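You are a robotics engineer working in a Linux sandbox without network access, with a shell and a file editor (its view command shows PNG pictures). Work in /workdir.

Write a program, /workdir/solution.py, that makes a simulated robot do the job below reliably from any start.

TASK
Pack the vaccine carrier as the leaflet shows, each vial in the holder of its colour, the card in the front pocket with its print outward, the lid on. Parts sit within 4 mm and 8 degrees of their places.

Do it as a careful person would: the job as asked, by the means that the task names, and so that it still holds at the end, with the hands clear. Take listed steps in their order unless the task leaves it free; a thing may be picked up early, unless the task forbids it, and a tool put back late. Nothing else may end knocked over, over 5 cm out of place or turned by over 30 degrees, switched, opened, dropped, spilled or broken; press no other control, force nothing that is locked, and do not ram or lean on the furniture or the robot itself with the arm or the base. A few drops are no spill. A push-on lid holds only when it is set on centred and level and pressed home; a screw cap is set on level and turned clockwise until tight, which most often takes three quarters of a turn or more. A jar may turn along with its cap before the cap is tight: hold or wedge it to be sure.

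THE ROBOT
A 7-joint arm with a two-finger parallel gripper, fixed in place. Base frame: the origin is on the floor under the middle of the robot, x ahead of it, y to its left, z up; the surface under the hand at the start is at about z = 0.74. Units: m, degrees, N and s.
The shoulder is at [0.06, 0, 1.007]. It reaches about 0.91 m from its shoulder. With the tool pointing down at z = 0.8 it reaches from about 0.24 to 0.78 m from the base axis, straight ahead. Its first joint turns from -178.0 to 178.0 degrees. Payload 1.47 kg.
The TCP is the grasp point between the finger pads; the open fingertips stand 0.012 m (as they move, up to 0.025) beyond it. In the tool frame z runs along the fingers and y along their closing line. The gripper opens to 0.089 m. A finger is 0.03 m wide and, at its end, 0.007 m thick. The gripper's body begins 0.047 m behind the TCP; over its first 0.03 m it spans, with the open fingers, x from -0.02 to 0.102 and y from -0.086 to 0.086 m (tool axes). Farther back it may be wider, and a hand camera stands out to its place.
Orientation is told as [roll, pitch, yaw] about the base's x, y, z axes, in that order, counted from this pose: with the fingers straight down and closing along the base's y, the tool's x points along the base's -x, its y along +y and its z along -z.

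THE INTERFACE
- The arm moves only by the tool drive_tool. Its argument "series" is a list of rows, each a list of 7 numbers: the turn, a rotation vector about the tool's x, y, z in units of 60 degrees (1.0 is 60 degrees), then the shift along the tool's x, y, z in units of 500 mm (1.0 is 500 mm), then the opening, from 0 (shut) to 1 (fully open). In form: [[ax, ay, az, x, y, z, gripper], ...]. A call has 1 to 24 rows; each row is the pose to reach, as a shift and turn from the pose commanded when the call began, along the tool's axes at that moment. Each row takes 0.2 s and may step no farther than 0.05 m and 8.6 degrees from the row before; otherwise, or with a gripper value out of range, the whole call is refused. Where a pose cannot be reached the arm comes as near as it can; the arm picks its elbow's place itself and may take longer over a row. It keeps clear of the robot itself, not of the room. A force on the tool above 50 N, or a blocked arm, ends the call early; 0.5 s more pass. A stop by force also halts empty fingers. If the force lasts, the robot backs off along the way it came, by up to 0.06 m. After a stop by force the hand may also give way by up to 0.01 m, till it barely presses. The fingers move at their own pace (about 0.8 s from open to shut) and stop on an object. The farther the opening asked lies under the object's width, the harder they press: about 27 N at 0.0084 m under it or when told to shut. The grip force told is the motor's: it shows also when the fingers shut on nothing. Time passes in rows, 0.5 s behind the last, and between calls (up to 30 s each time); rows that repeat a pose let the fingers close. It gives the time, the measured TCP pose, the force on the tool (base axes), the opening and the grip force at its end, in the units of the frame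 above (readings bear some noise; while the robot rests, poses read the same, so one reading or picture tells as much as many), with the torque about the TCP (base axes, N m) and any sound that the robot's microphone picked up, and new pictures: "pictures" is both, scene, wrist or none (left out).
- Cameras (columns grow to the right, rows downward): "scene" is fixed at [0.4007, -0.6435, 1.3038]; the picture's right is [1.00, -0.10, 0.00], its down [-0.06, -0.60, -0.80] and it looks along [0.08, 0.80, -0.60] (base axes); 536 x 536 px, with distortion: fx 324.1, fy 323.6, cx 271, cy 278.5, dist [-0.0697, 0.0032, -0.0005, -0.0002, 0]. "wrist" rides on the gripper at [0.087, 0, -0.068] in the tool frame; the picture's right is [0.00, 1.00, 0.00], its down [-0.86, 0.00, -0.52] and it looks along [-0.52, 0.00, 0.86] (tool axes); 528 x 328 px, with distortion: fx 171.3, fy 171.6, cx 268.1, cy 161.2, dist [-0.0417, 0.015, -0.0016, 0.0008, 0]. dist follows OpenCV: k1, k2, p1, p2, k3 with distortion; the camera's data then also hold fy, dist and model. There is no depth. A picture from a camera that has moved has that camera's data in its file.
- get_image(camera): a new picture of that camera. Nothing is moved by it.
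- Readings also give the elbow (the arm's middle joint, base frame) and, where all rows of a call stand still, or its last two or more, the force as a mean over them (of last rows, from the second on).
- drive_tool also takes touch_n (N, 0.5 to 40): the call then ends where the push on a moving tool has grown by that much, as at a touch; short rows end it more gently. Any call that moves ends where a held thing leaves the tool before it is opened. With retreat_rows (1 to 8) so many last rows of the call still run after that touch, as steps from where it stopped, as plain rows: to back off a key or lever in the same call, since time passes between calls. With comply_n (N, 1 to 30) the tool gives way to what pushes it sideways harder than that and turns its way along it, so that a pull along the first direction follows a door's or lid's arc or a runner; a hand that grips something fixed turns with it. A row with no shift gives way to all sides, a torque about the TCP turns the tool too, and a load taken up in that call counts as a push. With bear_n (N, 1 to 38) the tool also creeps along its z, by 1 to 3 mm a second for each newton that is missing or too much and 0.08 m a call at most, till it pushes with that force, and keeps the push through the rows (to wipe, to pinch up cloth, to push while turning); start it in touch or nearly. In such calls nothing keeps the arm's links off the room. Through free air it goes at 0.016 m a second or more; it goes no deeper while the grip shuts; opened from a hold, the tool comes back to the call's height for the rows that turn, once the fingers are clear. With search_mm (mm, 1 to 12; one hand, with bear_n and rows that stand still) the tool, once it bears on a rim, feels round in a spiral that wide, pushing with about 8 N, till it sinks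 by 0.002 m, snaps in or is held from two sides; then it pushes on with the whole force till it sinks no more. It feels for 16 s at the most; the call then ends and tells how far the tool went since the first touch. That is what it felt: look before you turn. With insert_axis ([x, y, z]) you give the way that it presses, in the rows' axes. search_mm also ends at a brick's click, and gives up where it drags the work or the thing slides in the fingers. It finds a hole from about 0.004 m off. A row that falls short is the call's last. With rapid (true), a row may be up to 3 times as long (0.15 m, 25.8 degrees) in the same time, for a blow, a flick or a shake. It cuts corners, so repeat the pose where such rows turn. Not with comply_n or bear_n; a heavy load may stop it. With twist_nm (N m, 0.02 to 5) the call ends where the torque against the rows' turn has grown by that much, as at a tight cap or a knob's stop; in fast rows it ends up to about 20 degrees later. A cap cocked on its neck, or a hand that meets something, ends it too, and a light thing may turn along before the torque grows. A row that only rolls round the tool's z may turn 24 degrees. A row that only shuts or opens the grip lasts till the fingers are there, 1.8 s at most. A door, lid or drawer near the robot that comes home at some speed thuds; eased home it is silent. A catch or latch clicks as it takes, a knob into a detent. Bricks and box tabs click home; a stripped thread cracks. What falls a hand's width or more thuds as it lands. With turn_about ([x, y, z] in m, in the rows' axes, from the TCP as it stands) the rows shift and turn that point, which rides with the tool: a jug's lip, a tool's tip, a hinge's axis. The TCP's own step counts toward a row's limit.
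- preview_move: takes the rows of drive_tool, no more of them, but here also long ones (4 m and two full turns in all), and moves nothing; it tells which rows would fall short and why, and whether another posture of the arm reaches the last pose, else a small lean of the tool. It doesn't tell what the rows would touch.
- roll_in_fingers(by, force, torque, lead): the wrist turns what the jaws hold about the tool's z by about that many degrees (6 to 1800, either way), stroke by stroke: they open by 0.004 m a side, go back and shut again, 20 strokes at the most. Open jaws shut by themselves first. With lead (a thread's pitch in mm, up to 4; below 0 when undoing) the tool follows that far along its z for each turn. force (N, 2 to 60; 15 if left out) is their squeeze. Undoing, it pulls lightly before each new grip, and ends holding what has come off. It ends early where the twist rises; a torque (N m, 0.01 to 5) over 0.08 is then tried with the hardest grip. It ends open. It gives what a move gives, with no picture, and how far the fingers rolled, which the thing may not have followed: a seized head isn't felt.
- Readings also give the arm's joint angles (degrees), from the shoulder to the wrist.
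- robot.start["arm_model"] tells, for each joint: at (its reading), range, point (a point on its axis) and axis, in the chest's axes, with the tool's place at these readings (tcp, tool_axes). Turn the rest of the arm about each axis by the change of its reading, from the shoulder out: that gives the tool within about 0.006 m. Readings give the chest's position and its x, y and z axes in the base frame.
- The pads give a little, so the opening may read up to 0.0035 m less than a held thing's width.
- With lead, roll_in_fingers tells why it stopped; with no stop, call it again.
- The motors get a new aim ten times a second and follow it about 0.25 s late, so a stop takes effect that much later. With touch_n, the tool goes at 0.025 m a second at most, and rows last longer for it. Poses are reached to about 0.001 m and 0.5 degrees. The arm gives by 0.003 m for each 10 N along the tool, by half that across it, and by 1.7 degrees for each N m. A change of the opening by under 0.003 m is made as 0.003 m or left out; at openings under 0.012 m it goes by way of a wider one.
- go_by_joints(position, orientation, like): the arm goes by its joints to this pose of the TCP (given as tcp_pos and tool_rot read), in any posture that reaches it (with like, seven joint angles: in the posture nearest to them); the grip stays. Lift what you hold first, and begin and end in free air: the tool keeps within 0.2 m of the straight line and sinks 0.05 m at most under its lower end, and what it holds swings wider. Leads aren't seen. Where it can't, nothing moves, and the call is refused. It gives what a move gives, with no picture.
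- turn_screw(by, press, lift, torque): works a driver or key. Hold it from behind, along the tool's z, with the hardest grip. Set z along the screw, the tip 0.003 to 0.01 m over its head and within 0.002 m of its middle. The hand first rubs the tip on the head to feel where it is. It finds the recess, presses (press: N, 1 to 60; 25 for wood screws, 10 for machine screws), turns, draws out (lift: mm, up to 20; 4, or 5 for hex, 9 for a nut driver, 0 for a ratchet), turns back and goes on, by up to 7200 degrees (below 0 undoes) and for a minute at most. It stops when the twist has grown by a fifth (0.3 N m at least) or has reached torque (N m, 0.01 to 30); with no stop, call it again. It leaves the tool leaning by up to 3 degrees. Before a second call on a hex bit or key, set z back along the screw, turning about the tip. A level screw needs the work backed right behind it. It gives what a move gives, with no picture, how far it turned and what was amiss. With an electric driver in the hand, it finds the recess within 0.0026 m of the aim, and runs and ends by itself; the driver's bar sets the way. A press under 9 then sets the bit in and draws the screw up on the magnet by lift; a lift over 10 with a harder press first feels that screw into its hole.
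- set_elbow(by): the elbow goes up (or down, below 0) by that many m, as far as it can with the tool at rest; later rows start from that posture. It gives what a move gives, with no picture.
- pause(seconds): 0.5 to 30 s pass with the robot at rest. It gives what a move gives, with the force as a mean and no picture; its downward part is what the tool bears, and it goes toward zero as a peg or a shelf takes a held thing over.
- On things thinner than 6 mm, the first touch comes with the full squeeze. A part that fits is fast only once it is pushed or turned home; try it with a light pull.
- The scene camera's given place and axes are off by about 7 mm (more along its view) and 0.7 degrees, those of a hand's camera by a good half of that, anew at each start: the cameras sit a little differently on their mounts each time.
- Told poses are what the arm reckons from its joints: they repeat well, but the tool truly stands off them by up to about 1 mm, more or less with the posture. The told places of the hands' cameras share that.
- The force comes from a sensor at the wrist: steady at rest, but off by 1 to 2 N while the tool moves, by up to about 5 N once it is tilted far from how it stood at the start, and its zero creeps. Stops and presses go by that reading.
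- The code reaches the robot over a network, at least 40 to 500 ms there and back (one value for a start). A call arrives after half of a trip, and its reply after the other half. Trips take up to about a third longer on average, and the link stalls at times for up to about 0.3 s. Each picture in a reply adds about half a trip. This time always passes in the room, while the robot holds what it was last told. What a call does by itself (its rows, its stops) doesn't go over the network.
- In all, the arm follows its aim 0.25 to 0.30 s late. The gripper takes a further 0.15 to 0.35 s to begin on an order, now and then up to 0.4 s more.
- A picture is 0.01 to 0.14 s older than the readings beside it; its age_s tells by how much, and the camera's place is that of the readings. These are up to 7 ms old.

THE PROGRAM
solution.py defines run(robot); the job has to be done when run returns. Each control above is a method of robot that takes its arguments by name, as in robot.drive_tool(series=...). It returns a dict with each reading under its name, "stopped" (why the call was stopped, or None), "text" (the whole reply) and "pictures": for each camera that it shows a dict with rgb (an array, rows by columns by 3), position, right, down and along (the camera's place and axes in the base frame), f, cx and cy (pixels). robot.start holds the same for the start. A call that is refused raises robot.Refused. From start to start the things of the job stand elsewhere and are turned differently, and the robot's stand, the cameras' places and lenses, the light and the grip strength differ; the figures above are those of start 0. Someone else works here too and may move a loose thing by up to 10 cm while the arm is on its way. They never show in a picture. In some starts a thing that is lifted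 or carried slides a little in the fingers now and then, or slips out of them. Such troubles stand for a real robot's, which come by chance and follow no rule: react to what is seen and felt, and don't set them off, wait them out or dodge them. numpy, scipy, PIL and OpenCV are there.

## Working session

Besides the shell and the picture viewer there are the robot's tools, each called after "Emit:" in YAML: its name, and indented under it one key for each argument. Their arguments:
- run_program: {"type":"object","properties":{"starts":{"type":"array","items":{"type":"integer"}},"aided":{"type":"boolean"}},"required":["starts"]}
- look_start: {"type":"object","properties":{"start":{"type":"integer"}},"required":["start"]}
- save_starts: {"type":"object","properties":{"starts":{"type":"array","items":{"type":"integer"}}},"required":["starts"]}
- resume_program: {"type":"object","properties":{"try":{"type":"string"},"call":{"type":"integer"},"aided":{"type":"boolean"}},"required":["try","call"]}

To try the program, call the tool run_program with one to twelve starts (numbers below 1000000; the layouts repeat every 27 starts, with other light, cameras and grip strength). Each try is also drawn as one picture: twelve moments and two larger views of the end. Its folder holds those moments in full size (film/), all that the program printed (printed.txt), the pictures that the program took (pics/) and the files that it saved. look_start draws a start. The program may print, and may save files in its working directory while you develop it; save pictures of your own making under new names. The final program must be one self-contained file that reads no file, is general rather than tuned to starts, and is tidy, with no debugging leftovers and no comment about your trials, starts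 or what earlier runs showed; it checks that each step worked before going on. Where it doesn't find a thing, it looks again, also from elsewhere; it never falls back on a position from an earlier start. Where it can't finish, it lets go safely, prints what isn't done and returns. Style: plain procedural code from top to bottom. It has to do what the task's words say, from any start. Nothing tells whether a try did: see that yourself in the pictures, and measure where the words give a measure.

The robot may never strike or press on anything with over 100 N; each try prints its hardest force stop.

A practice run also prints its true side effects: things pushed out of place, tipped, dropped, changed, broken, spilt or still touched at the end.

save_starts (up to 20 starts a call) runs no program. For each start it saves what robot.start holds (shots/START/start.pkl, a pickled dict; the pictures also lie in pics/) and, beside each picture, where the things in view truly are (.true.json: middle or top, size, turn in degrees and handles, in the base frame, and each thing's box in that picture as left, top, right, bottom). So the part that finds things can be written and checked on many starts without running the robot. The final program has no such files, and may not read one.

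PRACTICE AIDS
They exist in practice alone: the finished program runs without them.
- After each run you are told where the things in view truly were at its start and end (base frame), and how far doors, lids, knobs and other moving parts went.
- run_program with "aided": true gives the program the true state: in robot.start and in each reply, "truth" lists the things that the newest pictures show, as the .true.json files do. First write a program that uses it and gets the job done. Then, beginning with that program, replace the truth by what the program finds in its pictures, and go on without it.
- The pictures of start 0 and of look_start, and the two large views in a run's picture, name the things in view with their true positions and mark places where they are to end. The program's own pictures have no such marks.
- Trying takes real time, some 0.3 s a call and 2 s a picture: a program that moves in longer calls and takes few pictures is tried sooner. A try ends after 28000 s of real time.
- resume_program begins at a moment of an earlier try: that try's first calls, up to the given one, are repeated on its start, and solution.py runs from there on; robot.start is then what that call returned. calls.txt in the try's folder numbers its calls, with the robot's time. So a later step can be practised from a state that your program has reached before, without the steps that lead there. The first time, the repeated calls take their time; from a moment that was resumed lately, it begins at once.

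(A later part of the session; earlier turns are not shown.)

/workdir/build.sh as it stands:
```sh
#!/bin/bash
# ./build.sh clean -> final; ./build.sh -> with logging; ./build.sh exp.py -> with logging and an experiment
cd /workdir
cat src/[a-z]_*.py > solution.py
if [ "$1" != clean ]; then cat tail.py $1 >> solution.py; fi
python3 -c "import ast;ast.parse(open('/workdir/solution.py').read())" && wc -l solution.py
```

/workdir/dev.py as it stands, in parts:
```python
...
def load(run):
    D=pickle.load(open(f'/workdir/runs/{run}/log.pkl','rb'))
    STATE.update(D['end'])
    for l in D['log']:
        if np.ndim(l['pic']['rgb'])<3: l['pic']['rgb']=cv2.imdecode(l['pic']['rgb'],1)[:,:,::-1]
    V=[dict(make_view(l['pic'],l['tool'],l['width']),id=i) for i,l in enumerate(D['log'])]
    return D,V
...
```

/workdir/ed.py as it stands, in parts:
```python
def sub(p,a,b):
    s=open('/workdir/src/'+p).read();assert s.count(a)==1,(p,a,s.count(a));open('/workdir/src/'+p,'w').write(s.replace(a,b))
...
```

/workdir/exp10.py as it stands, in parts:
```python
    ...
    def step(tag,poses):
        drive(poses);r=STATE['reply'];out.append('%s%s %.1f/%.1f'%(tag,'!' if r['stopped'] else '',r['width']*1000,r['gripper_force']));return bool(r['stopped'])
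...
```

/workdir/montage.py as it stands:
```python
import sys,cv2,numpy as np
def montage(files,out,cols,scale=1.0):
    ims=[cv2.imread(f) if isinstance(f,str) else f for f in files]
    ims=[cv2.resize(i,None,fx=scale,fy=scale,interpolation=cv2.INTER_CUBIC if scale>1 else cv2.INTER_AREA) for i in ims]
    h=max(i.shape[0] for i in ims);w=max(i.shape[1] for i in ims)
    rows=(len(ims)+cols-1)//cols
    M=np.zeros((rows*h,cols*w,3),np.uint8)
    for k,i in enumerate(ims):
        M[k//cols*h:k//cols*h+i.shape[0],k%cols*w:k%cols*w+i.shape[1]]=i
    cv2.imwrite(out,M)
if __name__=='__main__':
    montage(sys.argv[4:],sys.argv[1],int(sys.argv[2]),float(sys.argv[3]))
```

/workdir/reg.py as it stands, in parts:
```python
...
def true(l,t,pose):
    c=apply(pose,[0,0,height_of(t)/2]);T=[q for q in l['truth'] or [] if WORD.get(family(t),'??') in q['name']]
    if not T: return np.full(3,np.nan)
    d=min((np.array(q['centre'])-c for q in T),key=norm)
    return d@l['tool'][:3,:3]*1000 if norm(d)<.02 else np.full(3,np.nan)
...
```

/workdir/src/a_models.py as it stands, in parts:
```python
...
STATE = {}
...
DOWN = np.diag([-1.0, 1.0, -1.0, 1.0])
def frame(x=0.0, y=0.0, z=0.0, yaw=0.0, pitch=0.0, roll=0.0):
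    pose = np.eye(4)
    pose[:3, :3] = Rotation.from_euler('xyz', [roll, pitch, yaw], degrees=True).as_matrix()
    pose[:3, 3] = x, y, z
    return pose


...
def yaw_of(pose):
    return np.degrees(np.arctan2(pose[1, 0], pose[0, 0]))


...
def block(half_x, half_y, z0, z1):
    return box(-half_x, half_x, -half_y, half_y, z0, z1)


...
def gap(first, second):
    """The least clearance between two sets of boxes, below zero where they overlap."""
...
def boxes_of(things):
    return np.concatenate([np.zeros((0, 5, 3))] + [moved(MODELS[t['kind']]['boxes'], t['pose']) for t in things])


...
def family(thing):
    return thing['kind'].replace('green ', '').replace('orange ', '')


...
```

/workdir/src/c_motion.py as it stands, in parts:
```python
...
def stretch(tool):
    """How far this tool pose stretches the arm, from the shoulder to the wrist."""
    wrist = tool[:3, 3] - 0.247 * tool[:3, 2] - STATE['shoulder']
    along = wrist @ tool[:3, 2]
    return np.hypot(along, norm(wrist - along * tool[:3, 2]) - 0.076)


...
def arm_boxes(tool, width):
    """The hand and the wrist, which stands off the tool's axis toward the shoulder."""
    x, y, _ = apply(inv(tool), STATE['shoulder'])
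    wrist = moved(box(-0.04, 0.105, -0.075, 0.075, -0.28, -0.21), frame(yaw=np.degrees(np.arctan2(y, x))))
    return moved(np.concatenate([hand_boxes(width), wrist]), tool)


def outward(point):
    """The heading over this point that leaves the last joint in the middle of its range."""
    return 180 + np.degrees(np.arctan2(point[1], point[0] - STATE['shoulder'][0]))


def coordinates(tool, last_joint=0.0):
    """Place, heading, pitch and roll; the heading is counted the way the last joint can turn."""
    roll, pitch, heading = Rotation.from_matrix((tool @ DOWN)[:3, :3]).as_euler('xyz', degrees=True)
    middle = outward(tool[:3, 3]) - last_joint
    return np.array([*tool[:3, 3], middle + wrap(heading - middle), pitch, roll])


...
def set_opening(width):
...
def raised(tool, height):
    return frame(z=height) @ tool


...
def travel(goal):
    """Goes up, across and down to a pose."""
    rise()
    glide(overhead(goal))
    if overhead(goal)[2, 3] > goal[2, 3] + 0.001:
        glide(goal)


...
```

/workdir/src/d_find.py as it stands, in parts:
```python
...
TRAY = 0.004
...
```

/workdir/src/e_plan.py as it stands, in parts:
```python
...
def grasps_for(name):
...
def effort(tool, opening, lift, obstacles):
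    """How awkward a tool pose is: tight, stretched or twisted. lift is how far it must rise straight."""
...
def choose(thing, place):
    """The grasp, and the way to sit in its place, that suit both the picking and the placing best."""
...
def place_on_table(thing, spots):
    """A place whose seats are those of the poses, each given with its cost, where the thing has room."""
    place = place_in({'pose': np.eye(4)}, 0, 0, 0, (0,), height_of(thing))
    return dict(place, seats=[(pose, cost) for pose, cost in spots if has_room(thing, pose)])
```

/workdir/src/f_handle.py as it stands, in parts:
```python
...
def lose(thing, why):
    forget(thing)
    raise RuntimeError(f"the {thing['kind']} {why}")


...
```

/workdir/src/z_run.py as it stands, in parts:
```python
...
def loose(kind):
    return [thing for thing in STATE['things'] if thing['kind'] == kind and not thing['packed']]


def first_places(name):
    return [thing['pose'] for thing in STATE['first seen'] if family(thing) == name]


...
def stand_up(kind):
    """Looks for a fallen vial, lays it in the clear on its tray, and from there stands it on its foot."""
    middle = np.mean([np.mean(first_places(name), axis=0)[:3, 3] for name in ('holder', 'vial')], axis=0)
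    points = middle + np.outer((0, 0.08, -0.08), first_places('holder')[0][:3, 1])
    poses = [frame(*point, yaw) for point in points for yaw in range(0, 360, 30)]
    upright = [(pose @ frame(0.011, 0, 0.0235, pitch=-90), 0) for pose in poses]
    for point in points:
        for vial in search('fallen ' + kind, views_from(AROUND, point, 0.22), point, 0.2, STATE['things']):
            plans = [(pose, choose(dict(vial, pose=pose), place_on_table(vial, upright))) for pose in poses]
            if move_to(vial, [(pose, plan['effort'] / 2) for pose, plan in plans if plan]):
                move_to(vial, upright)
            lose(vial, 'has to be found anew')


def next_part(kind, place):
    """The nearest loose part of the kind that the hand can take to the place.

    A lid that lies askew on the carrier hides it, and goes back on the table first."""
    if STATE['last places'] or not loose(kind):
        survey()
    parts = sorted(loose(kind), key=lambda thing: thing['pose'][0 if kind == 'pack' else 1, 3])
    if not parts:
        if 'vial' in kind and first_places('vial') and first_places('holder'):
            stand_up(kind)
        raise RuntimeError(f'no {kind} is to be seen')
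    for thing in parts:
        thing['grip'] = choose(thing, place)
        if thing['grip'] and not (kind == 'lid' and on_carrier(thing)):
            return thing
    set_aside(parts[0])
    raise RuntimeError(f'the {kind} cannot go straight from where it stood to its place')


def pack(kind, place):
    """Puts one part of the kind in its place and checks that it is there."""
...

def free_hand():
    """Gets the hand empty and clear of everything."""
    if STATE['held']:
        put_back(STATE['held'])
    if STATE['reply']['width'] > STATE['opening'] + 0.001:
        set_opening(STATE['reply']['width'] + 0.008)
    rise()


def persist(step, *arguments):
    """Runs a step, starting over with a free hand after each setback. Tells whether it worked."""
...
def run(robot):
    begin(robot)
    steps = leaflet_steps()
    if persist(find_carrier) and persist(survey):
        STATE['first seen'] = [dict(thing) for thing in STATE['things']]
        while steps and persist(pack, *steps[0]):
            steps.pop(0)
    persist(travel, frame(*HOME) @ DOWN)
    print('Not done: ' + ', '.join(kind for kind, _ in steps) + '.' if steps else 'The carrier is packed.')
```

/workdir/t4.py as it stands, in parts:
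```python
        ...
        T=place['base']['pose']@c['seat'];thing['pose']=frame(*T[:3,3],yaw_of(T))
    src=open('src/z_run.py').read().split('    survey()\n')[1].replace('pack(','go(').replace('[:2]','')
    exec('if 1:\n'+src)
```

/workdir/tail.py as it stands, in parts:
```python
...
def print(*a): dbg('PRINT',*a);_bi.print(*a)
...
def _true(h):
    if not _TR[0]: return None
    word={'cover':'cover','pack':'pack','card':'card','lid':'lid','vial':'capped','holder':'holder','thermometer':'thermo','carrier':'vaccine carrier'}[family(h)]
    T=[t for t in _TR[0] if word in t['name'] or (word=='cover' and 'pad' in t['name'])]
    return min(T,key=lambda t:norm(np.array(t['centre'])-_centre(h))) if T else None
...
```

```bash
cd /workdir && cat dev.py && cat > t46.py <<'E'
from dev import *
for run in ['045_start2035','045_start2031','043_start2009']:
    D=pickle.load(open(f'runs/{run}/log.pkl','rb'));STATE.update(D['end'])
    F=STATE['first seen'];STATE['things']=[t for t in F if family(t)!='holder' and t['kind']!='orange vial']
    print(run)
    for t in F: print('   ',t['kind'],t['pose'][:3,3].round(3),round(yaw_of(t['pose'])))
    middle = np.mean([np.mean(first_places(name), axis=0)[:3, 3] for name in ('holder', 'vial')], axis=0)
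    g=grasps_for('fallen vial')[-1]
    obstacles = np.concatenate([boxes_of(STATE['things']), block(2, 2, 0, STATE['table'] + TRAY)])
    for yaw in range(0,360,30):
        pose=frame(*middle,yaw);up=pose @ frame(0.011, 0, 0.0235, pitch=-90)
        out=[]
        for T in pose@g['tool'],up@g['tool']:
            out.append('tw %4.0f st %.3f/%.3f room %.3f eff %.0f'%(coordinates(T)[3]-outward(T[:3,3]),stretch(T),stretch(raised(T,.16)),gap(arm_boxes(T,.03),obstacles),effort(T,.03,.06,obstacles)))
        print(yaw,*out,sep=' | ')
E
python3 t46.py
```

```text
import pickle,time,glob,json,sys,cv2,numpy as np
from montage import montage
for f in sorted(glob.glob('/workdir/src/[a-z]_*.py')): exec(compile(open(f).read(),f,'exec'))
STATE.update(mount=np.eye(4),things=[])
NOBOX=np.zeros((0,5,3))
def tool_from(r): return frame(*r['tcp_pos'],*r['tool_rot'][::-1])@DOWN
def oldviews(path): return [make_view(c,tool_from(r),r['width']) for t,c,r in pickle.load(open(path,'rb'))]
def canvas(view,sc): return cv2.resize(np.clip(view['rgb'],0,255).astype(np.uint8)[:,:,::-1],None,fx=sc,fy=sc,interpolation=cv2.INTER_CUBIC)
def dot(im,p,sc,col,r=1.2): cv2.circle(im,tuple(int(v) for v in ((p+.5)*sc-.5)*8),int(r*8),col,-1,cv2.LINE_AA,3)
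def overlay(im,view,kind,pose,rest,sc):
    e,pts,off,pull=trace(view,kind,pose,rest,1.5)
    for p,o in zip(project(view,pts)[0],off): dot(im,p,sc,(0,255,0) if abs(o)<.7 else (0,0,255) if np.isfinite(o) else (255,0,255))
def crop(im,view,pose,sc,w=140,h=110,z=.04):
    c=project(view,apply(pose,[[0,0,z]]))[0][0]
    x=int(np.clip(c[0]-w/2,0,528-w)*sc);y=int(np.clip(c[1]-h/2,0,328-h)*sc)
    return im[y:y+int(h*sc),x:x+int(w*sc)]
def show(view,kind,pose,rest=NOBOX,sc=3,w=140,h=110,text='',z=.04):
    im=canvas(view,sc);overlay(im,view,kind,pose,rest,sc);im=crop(im,view,pose,sc,w,h,z).copy()
    cv2.putText(im,text,(4,16),0,.5,(0,255,255),1);return im
def ps(T): return '(%.4f %.4f %.4f y%.1f t%.1f)'%(*T[:3,3],yaw_of(T),tilt_of(T))
def rs(r): return ps(r['pose'])+' e%.2f c%.2f n%d'%(r['edges'],r['colour'],r['seen'])
def load(run):
    D=pickle.load(open(f'/workdir/runs/{run}/log.pkl','rb'))
    STATE.update(D['end'])
    for l in D['log']:
        if np.ndim(l['pic']['rgb'])<3: l['pic']['rgb']=cv2.imdecode(l['pic']['rgb'],1)[:,:,::-1]
    V=[dict(make_view(l['pic'],l['tool'],l['width']),id=i) for i,l in enumerate(D['log'])]
    return D,V
def dims(kind,cases,zs=.0005):
    """cases: (mount,pose,views,rest). Fits per group: dz, growth in x, growth in y (mm), with z of each case held."""
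    M=MODELS[kind];E0=M['edges'].copy();G=int(E0[-1,GROUP])+1;g=E0[:,GROUP].astype(int)
    def basis(e):
        o=np.zeros((len(e),3,3));o[:,0,2]=1
        n=unit(np.cross(e[:,ALONG],[0,0,1]));vert=e[:,ALONG][:,2]!=0;n[vert]=[0,1,0]
        ref=e[:,POINT] if kind!='x' else 0
        n*=np.sign((n*ref).sum(1)+1e-12)[:,None]
        o[:,1,0]=n[:,0];o[:,2,1]=n[:,1];return o
    tot=np.zeros((G,3));poses=[c[1] for c in cases]
    for span in(3,3,2,1.5,1.5):
        A=[];b=[]
        for k,(mount,_,views,rest) in enumerate(cases):
            STATE['mount']=mount
            for v in views:
                e,p,off,pull=trace(v,kind,poses[k],rest,span);f=np.isfinite(off)
                if not f.any(): continue
                e,p,off,pull=e[f],p[f],off[f],pull[f]
                r=np.zeros((len(e),3*G+3*len(cases)));loc=pull@poses[k][:3,:3];B=np.einsum('nkj,nj->nk',basis(e),loc)
                for j in range(3): r[np.arange(len(e)),3*e[:,GROUP].astype(int)+j]=B[:,j]
                r[:,3*G+3*k:3*G+3*k+3]=levers(poses[k],p,pull)[:,[0,1,5]]
                A.append(r);b.append(off)
        A=np.vstack(A);b=np.hstack(b);x=np.zeros(A.shape[1])
        for w in(2,1,.5,.4):
            W=1/(1+((b-A@x)/w)**2)/.25;x=np.linalg.solve(A.T*W@A+np.eye(len(x))/.01**2,A.T@(W*b))
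        tot+=x[:3*G].reshape(G,3)
        M['edges']=E0.copy();M['edges'][:,POINT]+=np.einsum('nk,nkj->nj',tot[g],basis(E0))
        for k in range(len(cases)): s=x[3*G+3*k:][:3];poses[k]=poses[k]@nudge([s[0],s[1],0,0,0,s[2]])
    print(kind,'n',len(b),'mad %.2f'%np.median(abs(b-A@x)),'(dz,gx,gy) per group:',np.round(tot*1000,1).tolist());M['edges']=E0
045_start2035
    carrier [0.647 0.188 0.741] -1
    pack [ 0.522 -0.036  0.745] 0
    pack [ 0.584 -0.036  0.744] 0
    pack [ 0.646 -0.036  0.743] 0
    pack [ 0.707 -0.037  0.744] 0
    thermometer [ 0.511 -0.136  0.744] 80
    card [ 0.514 -0.216  0.745] -1
    cover [ 0.668 -0.197  0.744] 0
    lid [0.72  0.489 0.741] 180
    green holder [0.543 0.57  0.744] -1
    orange holder [0.542 0.414 0.744] -1
    green vial [0.487 0.475 0.745] 0
    green vial [0.486 0.401 0.744] 0
    green vial [0.489 0.623 0.743] 0
    green vial [0.487 0.512 0.744] 0
    orange vial [0.486 0.364 0.744] 0
    orange vial [0.487 0.438 0.745] 0
    orange vial [0.488 0.586 0.744] 0
    orange vial [0.488 0.549 0.744] 0
0 | tw  134 st 0.777/0.783 room -0.003 eff 100 | tw  131 st 0.503/0.514 room -0.015 eff 122
30 | tw  163 st 0.834/0.843 room -0.007 eff 100 | tw  162 st 0.459/0.465 room -0.014 eff 122
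60 | tw -168 st 0.838/0.847 room -0.011 eff 100 | tw -167 st 0.456/0.461 room -0.015 eff 123
90 | tw -138 st 0.789/0.795 room -0.000 eff 100 | tw -136 st 0.494/0.504 room -0.000 eff 107
120 | tw -108 st 0.698/0.701 room -0.012 eff 100 | tw -106 st 0.566/0.580 room -0.008 eff 114
150 | tw  -78 st 0.588/0.586 room -0.015 eff 120 | tw  -76 st 0.649/0.666 room -0.007 eff 100
180 | tw  -48 st 0.488/0.479 room -0.000 eff 105 | tw  -46 st 0.720/0.739 room -0.007 eff 100
210 | tw  -18 st 0.441/0.419 room -0.014 eff 119 | tw  -17 st 0.762/0.783 room -0.007 eff 100
240 | tw   13 st 0.439/0.415 room -0.013 eff 118 | tw   12 st 0.765/0.786 room -0.008 eff 100
270 | tw   43 st 0.477/0.466 room -0.045 eff 150 | tw   42 st 0.729/0.748 room -0.000 eff 100
300 | tw   74 st 0.571/0.568 room -0.047 eff 153 | tw   71 st 0.662/0.679 room -0.014 eff 100
330 | tw  104 st 0.682/0.684 room -0.027 eff 100 | tw  101 st 0.579/0.594 room -0.015 eff 121
045_start2031
    carrier [0.609 0.241 0.742] -2
    pack [0.471 0.016 0.745] 0
    pack [0.657 0.015 0.743] 0
    pack [0.595 0.016 0.743] 180
    pack [0.533 0.016 0.744] -1
    thermometer [ 0.523 -0.106  0.744] 166
    card [ 0.463 -0.164  0.745] -1
    cover [ 0.618 -0.145  0.743] 0
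    lid [0.661 0.53  0.742] 177
    green holder [0.481 0.638 0.745] 0
    orange holder [0.481 0.482 0.745] 0
    green vial [0.426 0.69  0.744] 0
    green vial [0.426 0.468 0.745] 0
    green vial [0.426 0.542 0.745] 0
    green vial [0.426 0.579 0.744] 0
    orange vial [0.426 0.431 0.745] 0
    orange vial [0.426 0.505 0.745] 0
    orange vial [0.426 0.653 0.744] 0
    orange vial [0.426 0.616 0.745] 0
0 | tw  126 st 0.770/0.775 room -0.003 eff 100 | tw  124 st 0.534/0.546 room -0.015 eff 121
30 | tw  156 st 0.838/0.847 room -0.007 eff 100 | tw  154 st 0.481/0.488 room -0.014 eff 121
60 | tw -175 st 0.857/0.866 room -0.011 eff 100 | tw -175 st 0.467/0.472 room -0.015 eff 123
90 | tw -146 st 0.820/0.827 room -0.000 eff 100 | tw -144 st 0.495/0.503 room -0.000 eff 107
120 | tw -116 st 0.738/0.742 room -0.012 eff 100 | tw -113 st 0.560/0.573 room -0.008 eff 114
150 | tw  -86 st 0.630/0.630 room -0.015 eff 122 | tw  -83 st 0.643/0.659 room -0.007 eff 100
180 | tw  -56 st 0.524/0.518 room -0.000 eff 105 | tw  -54 st 0.719/0.737 room -0.007 eff 100
210 | tw  -25 st 0.460/0.443 room -0.014 eff 119 | tw  -24 st 0.770/0.789 room -0.007 eff 100
240 | tw    5 st 0.452/0.426 room -0.013 eff 118 | tw    5 st 0.783/0.803 room -0.007 eff 100
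270 | tw   36 st 0.474/0.462 room -0.029 eff 134 | tw   34 st 0.756/0.776 room -0.000 eff 100
300 | tw   66 st 0.557/0.553 room -0.056 eff 161 | tw   64 st 0.695/0.713 room -0.014 eff 100
330 | tw   96 st 0.668/0.669 room -0.028 eff 100 | tw   93 st 0.614/0.630 room -0.015 eff 121
043_start2009
    carrier [0.716 0.146 0.74 ] -2
    pack [ 0.572 -0.085  0.743] 0
    pack [ 0.696 -0.084  0.742] 0
    pack [ 0.758 -0.084  0.741] 180
    pack [ 0.633 -0.084  0.742] 0
    thermometer [ 0.584 -0.188  0.742] 79
    card [ 0.564 -0.265  0.743] -1
    cover [ 0.719 -0.245  0.741] 0
    lid [0.769 0.441 0.74 ] 180
    green holder [0.591 0.559 0.744] 0
    orange holder [0.591 0.403 0.744] 0
    green vial [0.536 0.5   0.744] 0
    green vial [0.536 0.611 0.744] 0
    green vial [0.536 0.39  0.744] 0
    green vial [0.536 0.464 0.744] 0
    orange vial [0.536 0.353 0.744] 0
    orange vial [0.536 0.574 0.744] 0
    orange vial [0.536 0.537 0.744] 0
    orange vial [0.536 0.426 0.744] 0
0 | tw  137 st 0.812/0.818 room -0.003 eff 100 | tw  135 st 0.522/0.532 room -0.015 eff 121
30 | tw  167 st 0.864/0.872 room -0.007 eff 100 | tw  166 st 0.483/0.488 room -0.014 eff 122
60 | tw -164 st 0.861/0.870 room -0.011 eff 100 | tw -163 st 0.485/0.490 room -0.015 eff 122
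90 | tw -135 st 0.806/0.811 room -0.000 eff 100 | tw -133 st 0.527/0.537 room -0.000 eff 107
120 | tw -105 st 0.711/0.713 room -0.012 eff 100 | tw -102 st 0.602/0.616 room -0.008 eff 114
150 | tw  -75 st 0.600/0.597 room -0.015 eff 120 | tw  -72 st 0.685/0.701 room -0.006 eff 100
180 | tw  -44 st 0.505/0.495 room -0.000 eff 105 | tw  -43 st 0.753/0.772 room -0.006 eff 100
210 | tw  -14 st 0.465/0.442 room -0.014 eff 119 | tw  -13 st 0.791/0.811 room -0.006 eff 100
240 | tw   17 st 0.466/0.444 room -0.013 eff 118 | tw   16 st 0.790/0.809 room -0.008 eff 100
270 | tw   47 st 0.511/0.502 room -0.024 eff 129 | tw   45 st 0.749/0.767 room -0.000 eff 100
300 | tw   77 st 0.609/0.607 room -0.050 eff 156 | tw   75 st 0.678/0.694 room -0.015 eff 100
330 | tw  107 st 0.720/0.722 room -0.008 eff 100 | tw  105 st 0.594/0.608 room -0.015 eff 121
```

```bash
cd /workdir && cat > t45.py <<'E'
from dev import *
rng=np.random.default_rng(0)
for run in sorted(glob.glob('runs/045_start*'))+sorted(glob.glob('runs/044_start*')):
    D=pickle.load(open(f'{run}/log.pkl','rb'));STATE.update(D['end'])
    if 'first seen' not in D['end']: continue
    F=STATE['first seen']
    if not first_places('holder') or not first_places('vial'): continue
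    V=[t for t in F if family(t)=='vial']
    STATE['things']=[t for t in F if family(t)!='holder' and t is not V[-1]]
    mid0 = np.mean([np.mean(first_places(name), axis=0)[:3, 3] for name in ('holder', 'vial')], axis=0)
    middle = (0.85*np.mean(first_places('holder'), axis=0)+0.15*np.mean(first_places('vial'), axis=0))[:3,3]
    points = middle + np.outer((0, 0.08, -0.08), first_places('holder')[0][:3, 1])
    poses = [frame(*point, yaw) for point in points for yaw in range(0, 360, 15)]
    upright = [(pose @ frame(0.011, 0, 0.0235, pitch=-90), 0) for pose in poses]
    vial=dict(kind='fallen orange vial',pose=poses[0],packed=False);t=time.time()
    place=place_on_table(vial, upright)
    plans=[(pose, choose(dict(vial, pose=pose), place)) for pose in poses];plans=[p for p in plans if p[1]]
    print(run,middle.round(3),len(plans),'t %.1f'%(time.time()-t),end='')
    if plans:
        p,c=min(plans,key=lambda p:p[1]['effort']);print('  ',round(c['effort'],1),coordinates(p@c['tool']).round(2).tolist(),coordinates(c['seat']@c['tool']).round(2).tolist(),end='')
    ok=n=0
    while n<30:
        vial['pose']=frame(*(mid0+[rng.uniform(-.04,.04),rng.uniform(-.135,.135),0]),rng.uniform(0,360))
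        if gap(boxes_of([vial]),boxes_of(STATE['things']))>0:
            n+=1;ok+=bool(choose(vial,place_on_table(vial,[(p,c['effort']/2) for p,c in plans])))
    print('  ',ok,n,flush=True)
E
timeout 550 python3 t45.py
```

```text
runs/045_start2031 [0.473 0.56  0.745] 0 t 3.1   0 30
runs/045_start2032 [0.425 0.52  0.745] 0 t 4.6   0 30
runs/045_start2033 [0.526 0.382 0.744] 0 t 5.6   0 30
runs/045_start2034 [0.573 0.359 0.743] 0 t 4.9   0 30
runs/045_start2035 [0.534 0.492 0.744] 0 t 3.1   0 30
runs/045_start2036 [0.583 0.479 0.744] 0 t 2.6   0 30
runs/045_start2037 [0.539 0.424 0.744] 2 t 5.9   36.6 [0.53, 0.49, 0.77, 225.0, 55.0, 0.0] [0.53, 0.36, 0.78, 285.0, -35.0, 0.0]   16 30
runs/045_start2038 [0.475 0.41  0.743] 0 t 5.5   0 30
runs/045_start2039 [0.476 0.426 0.742] 0 t 4.9   0 30
runs/045_start2040 [0.478 0.493 0.744] 0 t 4.5   0 30
runs/045_start2042 [0.471 0.41  0.743] 0 t 6.3   0 30
runs/044_start2013 [0.479 0.494 0.743] 0 t 4.7   0 30
runs/044_start2014 [0.573 0.461 0.743] 0 t 2.9   0 30
runs/044_start2021 [0.574 0.409 0.744] 0 t 3.9   0 30
runs/044_start2022 [0.524 0.369 0.744] 0 t 5.0   0 30
runs/044_start2023 [0.476 0.533 0.742] 0 t 4.2   0 30
runs/044_start2024 [0.575 0.447 0.745] 0 t 3.9   0 30
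runs/044_start2025 [0.483 0.375 0.742] 0 t 6.0   0 30
runs/044_start2026 [0.479 0.528 0.744] 0 t 3.7   0 30
runs/044_start2027 [0.434 0.36  0.742] 0 t 6.3   0 30
runs/044_start2028 [0.578 0.406 0.744] 0 t 3.9   0 30
runs/044_start2029 [0.423 0.46  0.744] 0 t 5.6   0 30
runs/044_start2030 [0.529 0.381 0.743] 0 t 5.9   0 30
```

```bash
cd /workdir && cat > t46.py <<'E'
from dev import *
for run in ['045_start2035','045_start2033']:
    D=pickle.load(open(f'runs/{run}/log.pkl','rb'));STATE.update(D['end'])
    F=STATE['first seen'];STATE['things']=[t for t in F if family(t)!='holder' and t['kind']!='orange vial']
    print(run)
    middle = (0.85*np.mean(first_places('holder'), axis=0)+0.15*np.mean(first_places('vial'), axis=0))[:3,3]
    g=grasps_for('fallen vial')[-1]
    obs=[(t['kind'],boxes_of([t])) for t in STATE['things']]+[('table',block(2, 2, 0, STATE['table'] + TRAY))]
    for yaw in range(0,360,30):
        pose=frame(*middle,yaw);up=pose @ frame(0.011, 0, 0.0235, pitch=-90)
        out=[]
        for T in pose@g['tool'],up@g['tool']:
            B=arm_boxes(T,.03)
            m=min((gap(B[i:i+1],b),i,k) for i in range(len(B)) for k,b in obs)
            out.append('tw %4.0f st %.3f/%.3f room %.4f box %d %s'%(coordinates(T)[3]-outward(T[:3,3]),stretch(T),stretch(raised(T,.06)),*m))
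        print(yaw,*out,sep=' | ')
E
python3 t46.py
```

```text
045_start2035
0 | tw  135 st 0.793/0.791 room -0.0034 box 13 lid | tw  133 st 0.513/0.512 room -0.0023 box 2 green vial
30 | tw  164 st 0.848/0.848 room -0.0034 box 13 lid | tw  163 st 0.471/0.467 room -0.0079 box 2 green vial
60 | tw -166 st 0.850/0.850 room -0.0034 box 13 lid | tw -166 st 0.470/0.465 room -0.0085 box 2 green vial
90 | tw -137 st 0.798/0.797 room -0.0000 box 2 green vial | tw -135 st 0.509/0.507 room -0.0000 box 2 green vial
120 | tw -107 st 0.707/0.703 room -0.0126 box 3 green vial | tw -105 st 0.582/0.582 room -0.0074 box 12 lid
150 | tw  -77 st 0.596/0.590 room -0.0118 box 2 green vial | tw  -75 st 0.665/0.667 room -0.0074 box 12 lid
180 | tw  -47 st 0.497/0.489 room -0.0000 box 9 green vial | tw  -45 st 0.736/0.739 room -0.0074 box 12 lid
210 | tw  -16 st 0.453/0.438 room -0.0106 box 7 green vial | tw  -16 st 0.776/0.780 room -0.0074 box 12 lid
240 | tw   14 st 0.452/0.437 room -0.0179 box 13 green vial | tw   14 st 0.778/0.781 room -0.0074 box 12 lid
270 | tw   45 st 0.492/0.483 room -0.0570 box 14 carrier | tw   43 st 0.740/0.743 room -0.0000 box 7 green vial
300 | tw   75 st 0.588/0.582 room -0.0471 box 14 carrier | tw   72 st 0.671/0.673 room -0.0079 box 7 green vial
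330 | tw  105 st 0.699/0.696 room -0.0268 box 14 carrier | tw  102 st 0.588/0.588 room -0.0085 box 7 green vial
045_start2033
0 | tw  141 st 0.730/0.729 room -0.0020 box 13 lid | tw  139 st 0.421/0.418 room -0.0029 box 2 green vial
30 | tw  171 st 0.772/0.772 room -0.0020 box 13 lid | tw  170 st 0.387/0.382 room -0.0062 box 2 green vial
60 | tw -160 st 0.762/0.762 room 0.0001 box 13 lid | tw -159 st 0.395/0.390 room -0.0079 box 2 green vial
90 | tw -130 st 0.702/0.700 room -0.0000 box 2 green vial | tw -128 st 0.444/0.443 room 0.0005 box 2 green vial
120 | tw -101 st 0.606/0.602 room -0.0119 box 3 green vial | tw  -98 st 0.522/0.523 room -0.0060 box 12 lid
150 | tw  -71 st 0.495/0.488 room -0.0127 box 2 green vial | tw  -68 st 0.604/0.607 room -0.0060 box 12 lid
180 | tw  -40 st 0.404/0.393 room -0.0000 box 9 green vial | tw  -38 st 0.668/0.671 room -0.0060 box 12 lid
210 | tw  -10 st 0.375/0.356 room -0.0099 box 8 green vial | tw   -9 st 0.699/0.703 room -0.0060 box 12 lid
240 | tw   21 st 0.378/0.362 room -0.0178 box 13 green vial | tw   20 st 0.692/0.696 room 0.0079 box 0 table
270 | tw   52 st 0.433/0.424 room -0.0218 box 11 carrier | tw   49 st 0.647/0.650 room -0.0000 box 7 green vial
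300 | tw   82 st 0.537/0.532 room -0.0414 box 14 carrier | tw   79 st 0.574/0.576 room -0.0083 box 6 green vial
330 | tw  112 st 0.645/0.642 room -0.0020 box 13 lid | tw  109 st 0.491/0.491 room -0.0079 box 7 green vial
```

View /workdir/start0/pics/000_scene.png

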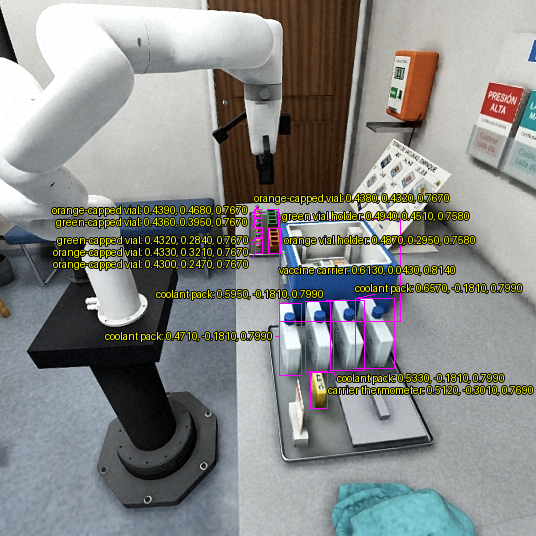

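```bash
cd /workdir && ls shots | head -80 | tr '\n' ' '; python3 - <<'E'
import json,glob,numpy as np
for s in range(0,27):
    f=glob.glob(f'shots/{s}/pics/*scene.true.json')
    if not f: continue
    T=json.load(open(f[0]));T=T['things'] if isinstance(T,dict) else T
    W=json.load(open(f[0].replace('scene','wrist')));W=W['things'] if isinstance(W,dict) else W
    A={t['name']:t for t in T+W}
    c=[t for t in A.values() if 'vaccine carrier' in t['name'] and 'lid' not in t['name']][0]
    print(s,np.round(c['centre'][:2],2),[(n[:18],np.round(np.subtract(t['centre'],c['centre'])[:2],2).tolist()) for n,t in A.items() if not any(w in n for w in('pack','capped','holder','thermo','card','cover','vaccine carrier'))])
E
```

```text
0 1 10 1000 1001 1002 1003 1004 1005 1006 1007 1008 1009 1010 1011 1012 1013 1014 1015 1016 1017 1018 1019 1020 1021 1022 1023 1024 1025 1026 1027 1028 1029 1030 1031 1032 1033 1034 1035 1036 1037 1038 1039 1040 1041 1042 1043 1044 1045 1046 1047 1048 1049 1050 1051 1052 1053 1054 1055 1056 1057 1058 11 12 13 14 15 16 17 18 19 2 20 21 22 23 24 25 26 27 0 [0.61 0.04] []
1 [0.56 0.2 ] []
2 [0.52 0.05] []
3 [0.69 0.09] []
4 [0.57 0.15] []
5 [0.66 0.05] []
6 [0.61 0.24] []
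7 [0.52 0.2 ] []
8 [0.67 0.04] []
9 [0.68 0.05] []
10 [0.64 0.19] []
11 [0.71 0.15] []
12 [0.65 0.1 ] []
13 [0.6  0.09] []
14 [0.6 0.1] []
15 [0.6  0.15] []
16 [0.69 0.15] []
17 [0.6 0.1] []
18 [0.66 0.1 ] []
19 [0.68 0.04] []
20 [0.68 0.16] []
21 [0.6 0.1] []
22 [0.66 0.05] []
23 [0.7 0.1] []
24 [0.67 0.04] []
25 [0.61 0.2 ] []
26 [0.72 0.1 ] []
```

```bash
cd /workdir && sed -i "s/if family(t)!='holder' and t is not V\[-1\]\]/if family(t) not in('holder','vial')]/; s/    middle = (0.85.*/    middle=mid0/; s/range(0, 360, 15)/range(0, 360, 30)/" t45.py && timeout 550 python3 t45.py
```

```text
runs/045_start2031 [0.454 0.56  0.745] 11 t 1.7   36.6 [0.45, 0.63, 0.77, 240.0, 55.0, 0.0] [0.44, 0.49, 0.78, 330.0, -35.0, 0.0]   26 30
runs/045_start2032 [0.406 0.519 0.745] 12 t 2.4   35.4 [0.4, 0.59, 0.78, 240.0, 55.0, 0.0] [0.4, 0.46, 0.78, 300.0, -35.0, 0.0]   29 30
runs/045_start2033 [0.507 0.383 0.744] 17 t 2.9   34.9 [0.49, 0.3, 0.77, 210.0, 55.0, 0.0] [0.5, 0.32, 0.78, 270.0, -35.0, 0.0]   30 30
runs/045_start2034 [0.553 0.36  0.743] 14 t 2.4   35.3 [0.54, 0.27, 0.77, 210.0, 55.0, 0.0] [0.55, 0.3, 0.78, 270.0, -35.0, 0.0]   30 30
runs/045_start2035 [0.515 0.493 0.744] 11 t 1.8   35.8 [0.51, 0.56, 0.77, 240.0, 55.0, 0.0] [0.5, 0.43, 0.78, 300.0, -35.0, 0.0]   29 30
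runs/045_start2036 [0.564 0.48  0.744] 12 t 1.6   36.3 [0.55, 0.39, 0.77, 210.0, 55.0, 0.0] [0.55, 0.49, 0.78, 330.0, -35.0, 0.0]   28 30
runs/045_start2037 [0.519 0.427 0.744] 13 t 2.3   35.3 [0.51, 0.34, 0.77, 210.0, 55.0, 0.0] [0.51, 0.36, 0.78, 300.0, -35.0, 0.0]   30 30
runs/045_start2038 [0.455 0.41  0.744] 15 t 2.8   35.1 [0.45, 0.48, 0.77, 240.0, 55.0, 0.0] [0.46, 0.35, 0.78, 270.0, -35.0, 0.0]   30 30
runs/045_start2039 [0.457 0.427 0.743] 15 t 2.9   36.2 [0.45, 0.49, 0.77, 240.0, 55.0, 0.0] [0.45, 0.37, 0.78, 270.0, -35.0, 0.0]   30 30
runs/045_start2040 [0.459 0.493 0.744] 13 t 2.4   35.2 [0.45, 0.56, 0.77, 240.0, 55.0, 0.0] [0.45, 0.43, 0.78, 300.0, -35.0, 0.0]   30 30
runs/045_start2042 [0.453 0.42  0.743] 15 t 3.0   35.1 [0.45, 0.49, 0.77, 240.0, 55.0, 0.0] [0.45, 0.36, 0.78, 270.0, -35.0, 0.0]   30 30
runs/044_start2013 [0.459 0.494 0.743] 13 t 2.4   36.0 [0.45, 0.56, 0.77, 240.0, 55.0, 0.0] [0.45, 0.43, 0.78, 300.0, -35.0, 0.0]   29 30
runs/044_start2014 [0.553 0.461 0.743] 11 t 1.7   35.9 [0.54, 0.37, 0.77, 210.0, 55.0, 0.0] [0.54, 0.4, 0.78, 300.0, -35.0, 0.0]   27 30
runs/044_start2021 [0.554 0.409 0.744] 13 t 2.3   35.6 [0.54, 0.32, 0.77, 210.0, 55.0, 0.0] [0.55, 0.35, 0.78, 300.0, -35.0, 0.0]   30 30
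runs/044_start2022 [0.504 0.367 0.744] 16 t 2.8   35.3 [0.5, 0.28, 0.77, 210.0, 55.0, 0.0] [0.51, 0.31, 0.78, 270.0, -35.0, 0.0]   30 30
runs/044_start2023 [0.456 0.532 0.742] 13 t 2.0   36.7 [0.45, 0.6, 0.77, 240.0, 55.0, 0.0] [0.45, 0.47, 0.78, 300.0, -35.0, 0.0]   28 30
runs/044_start2024 [0.556 0.448 0.745] 14 t 2.0   35.2 [0.54, 0.36, 0.77, 210.0, 55.0, 0.0] [0.54, 0.39, 0.78, 300.0, -35.0, 0.0]   29 30
runs/044_start2025 [0.463 0.376 0.743] 16 t 3.0   35.6 [0.45, 0.29, 0.77, 210.0, 55.0, 0.0] [0.46, 0.31, 0.78, 270.0, -35.0, 0.0]   30 30
runs/044_start2026 [0.46  0.527 0.744] 11 t 2.0   34.9 [0.45, 0.6, 0.77, 240.0, 55.0, 0.0] [0.45, 0.46, 0.78, 300.0, -35.0, 0.0]   29 30
runs/044_start2027 [0.415 0.36  0.743] 16 t 3.0   34.8 [0.4, 0.27, 0.77, 210.0, 55.0, 0.0] [0.41, 0.38, 0.78, 270.0, -35.0, 0.0]   30 30
runs/044_start2028 [0.558 0.406 0.744] 13 t 2.2   35.1 [0.55, 0.32, 0.77, 210.0, 55.0, 0.0] [0.55, 0.34, 0.78, 300.0, -35.0, 0.0]   28 30
runs/044_start2029 [0.404 0.46  0.744] 15 t 2.7   34.9 [0.4, 0.53, 0.77, 240.0, 55.0, 0.0] [0.4, 0.4, 0.78, 270.0, -35.0, 0.0]   30 30
runs/044_start2030 [0.51  0.382 0.743] 16 t 2.7   35.4 [0.49, 0.3, 0.77, 210.0, 55.0, 0.0] [0.5, 0.32, 0.78, 270.0, -35.0, 0.0]   30 30
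```

```bash
cd /workdir && cat ed.py && python3 - <<'E'
from ed import *
sub('z_run.py',"""        if 'vial' in kind and first_places('vial') and first_places('holder'):
            stand_up(kind)""","""        if 'vial' in kind and first_places('vial') and first_places('holder') and not loose('green vial') + loose('orange vial'):
            stand_up(kind)""")
sub('z_run.py',"""lays it in the clear on its tray, and""","""lays it in the middle of its emptied tray, and""")
sub('z_run.py','''def free_hand():''','''def pack_next(steps):
    """Does the first of the steps and strikes it. The vials' order is free, so those that are seen standing go first."""
    vials = [step for step in steps if 'vial' in step[0]]
    if 'vial' in steps[0][0] and not STATE['last places']:
        steps[:len(vials)] = sorted(vials, key=lambda step: not loose(step[0]))
    pack(*steps[0])
    steps.pop(0)


def free_hand():''')
sub('z_run.py',"""        while steps and persist(pack, *steps[0]):
            steps.pop(0)
""","""        while steps:
            if not persist(pack_next, steps):
                break
""")
E
sed -i "s/'vial':'capped',/'vial':'capped','fallen vial':'capped',/" tail.py
cat > exp20.py <<'E'
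_pick1=pick;_cnt=[0]
def pick(thing):
    _pick1(thing)
    if family(thing)=='vial':
        _cnt[0]+=1
        if _cnt[0]==3:
            rng=np.random.default_rng(int(abs(STATE['carrier']['pose'][0,3])*1e6))
            spot=np.mean(first_places('holder'),axis=0)[:3,3]+[rng.uniform(-.015,0),rng.uniform(-.1,.1),0]
            travel(frame(*(spot+[0,0,.085]),outward(spot)+rng.uniform(-60,30),45)@DOWN)
            STATE['held']=None;set_opening(.04);lose(thing,'was dropped for the experiment')
_ls=leaflet_steps
def leaflet_steps(): return _ls()[:10]
E
./build.sh exp20.py
```

```text
def sub(p,a,b):
    s=open('/workdir/src/'+p).read();assert s.count(a)==1,(p,a,s.count(a));open('/workdir/src/'+p,'w').write(s.replace(a,b))
def between(p,a,b,new):
    s=open('/workdir/src/'+p).read();open('/workdir/src/'+p,'w').write(s[:s.index(a)]+new+s[s.index(b):])
1463 solution.py
```

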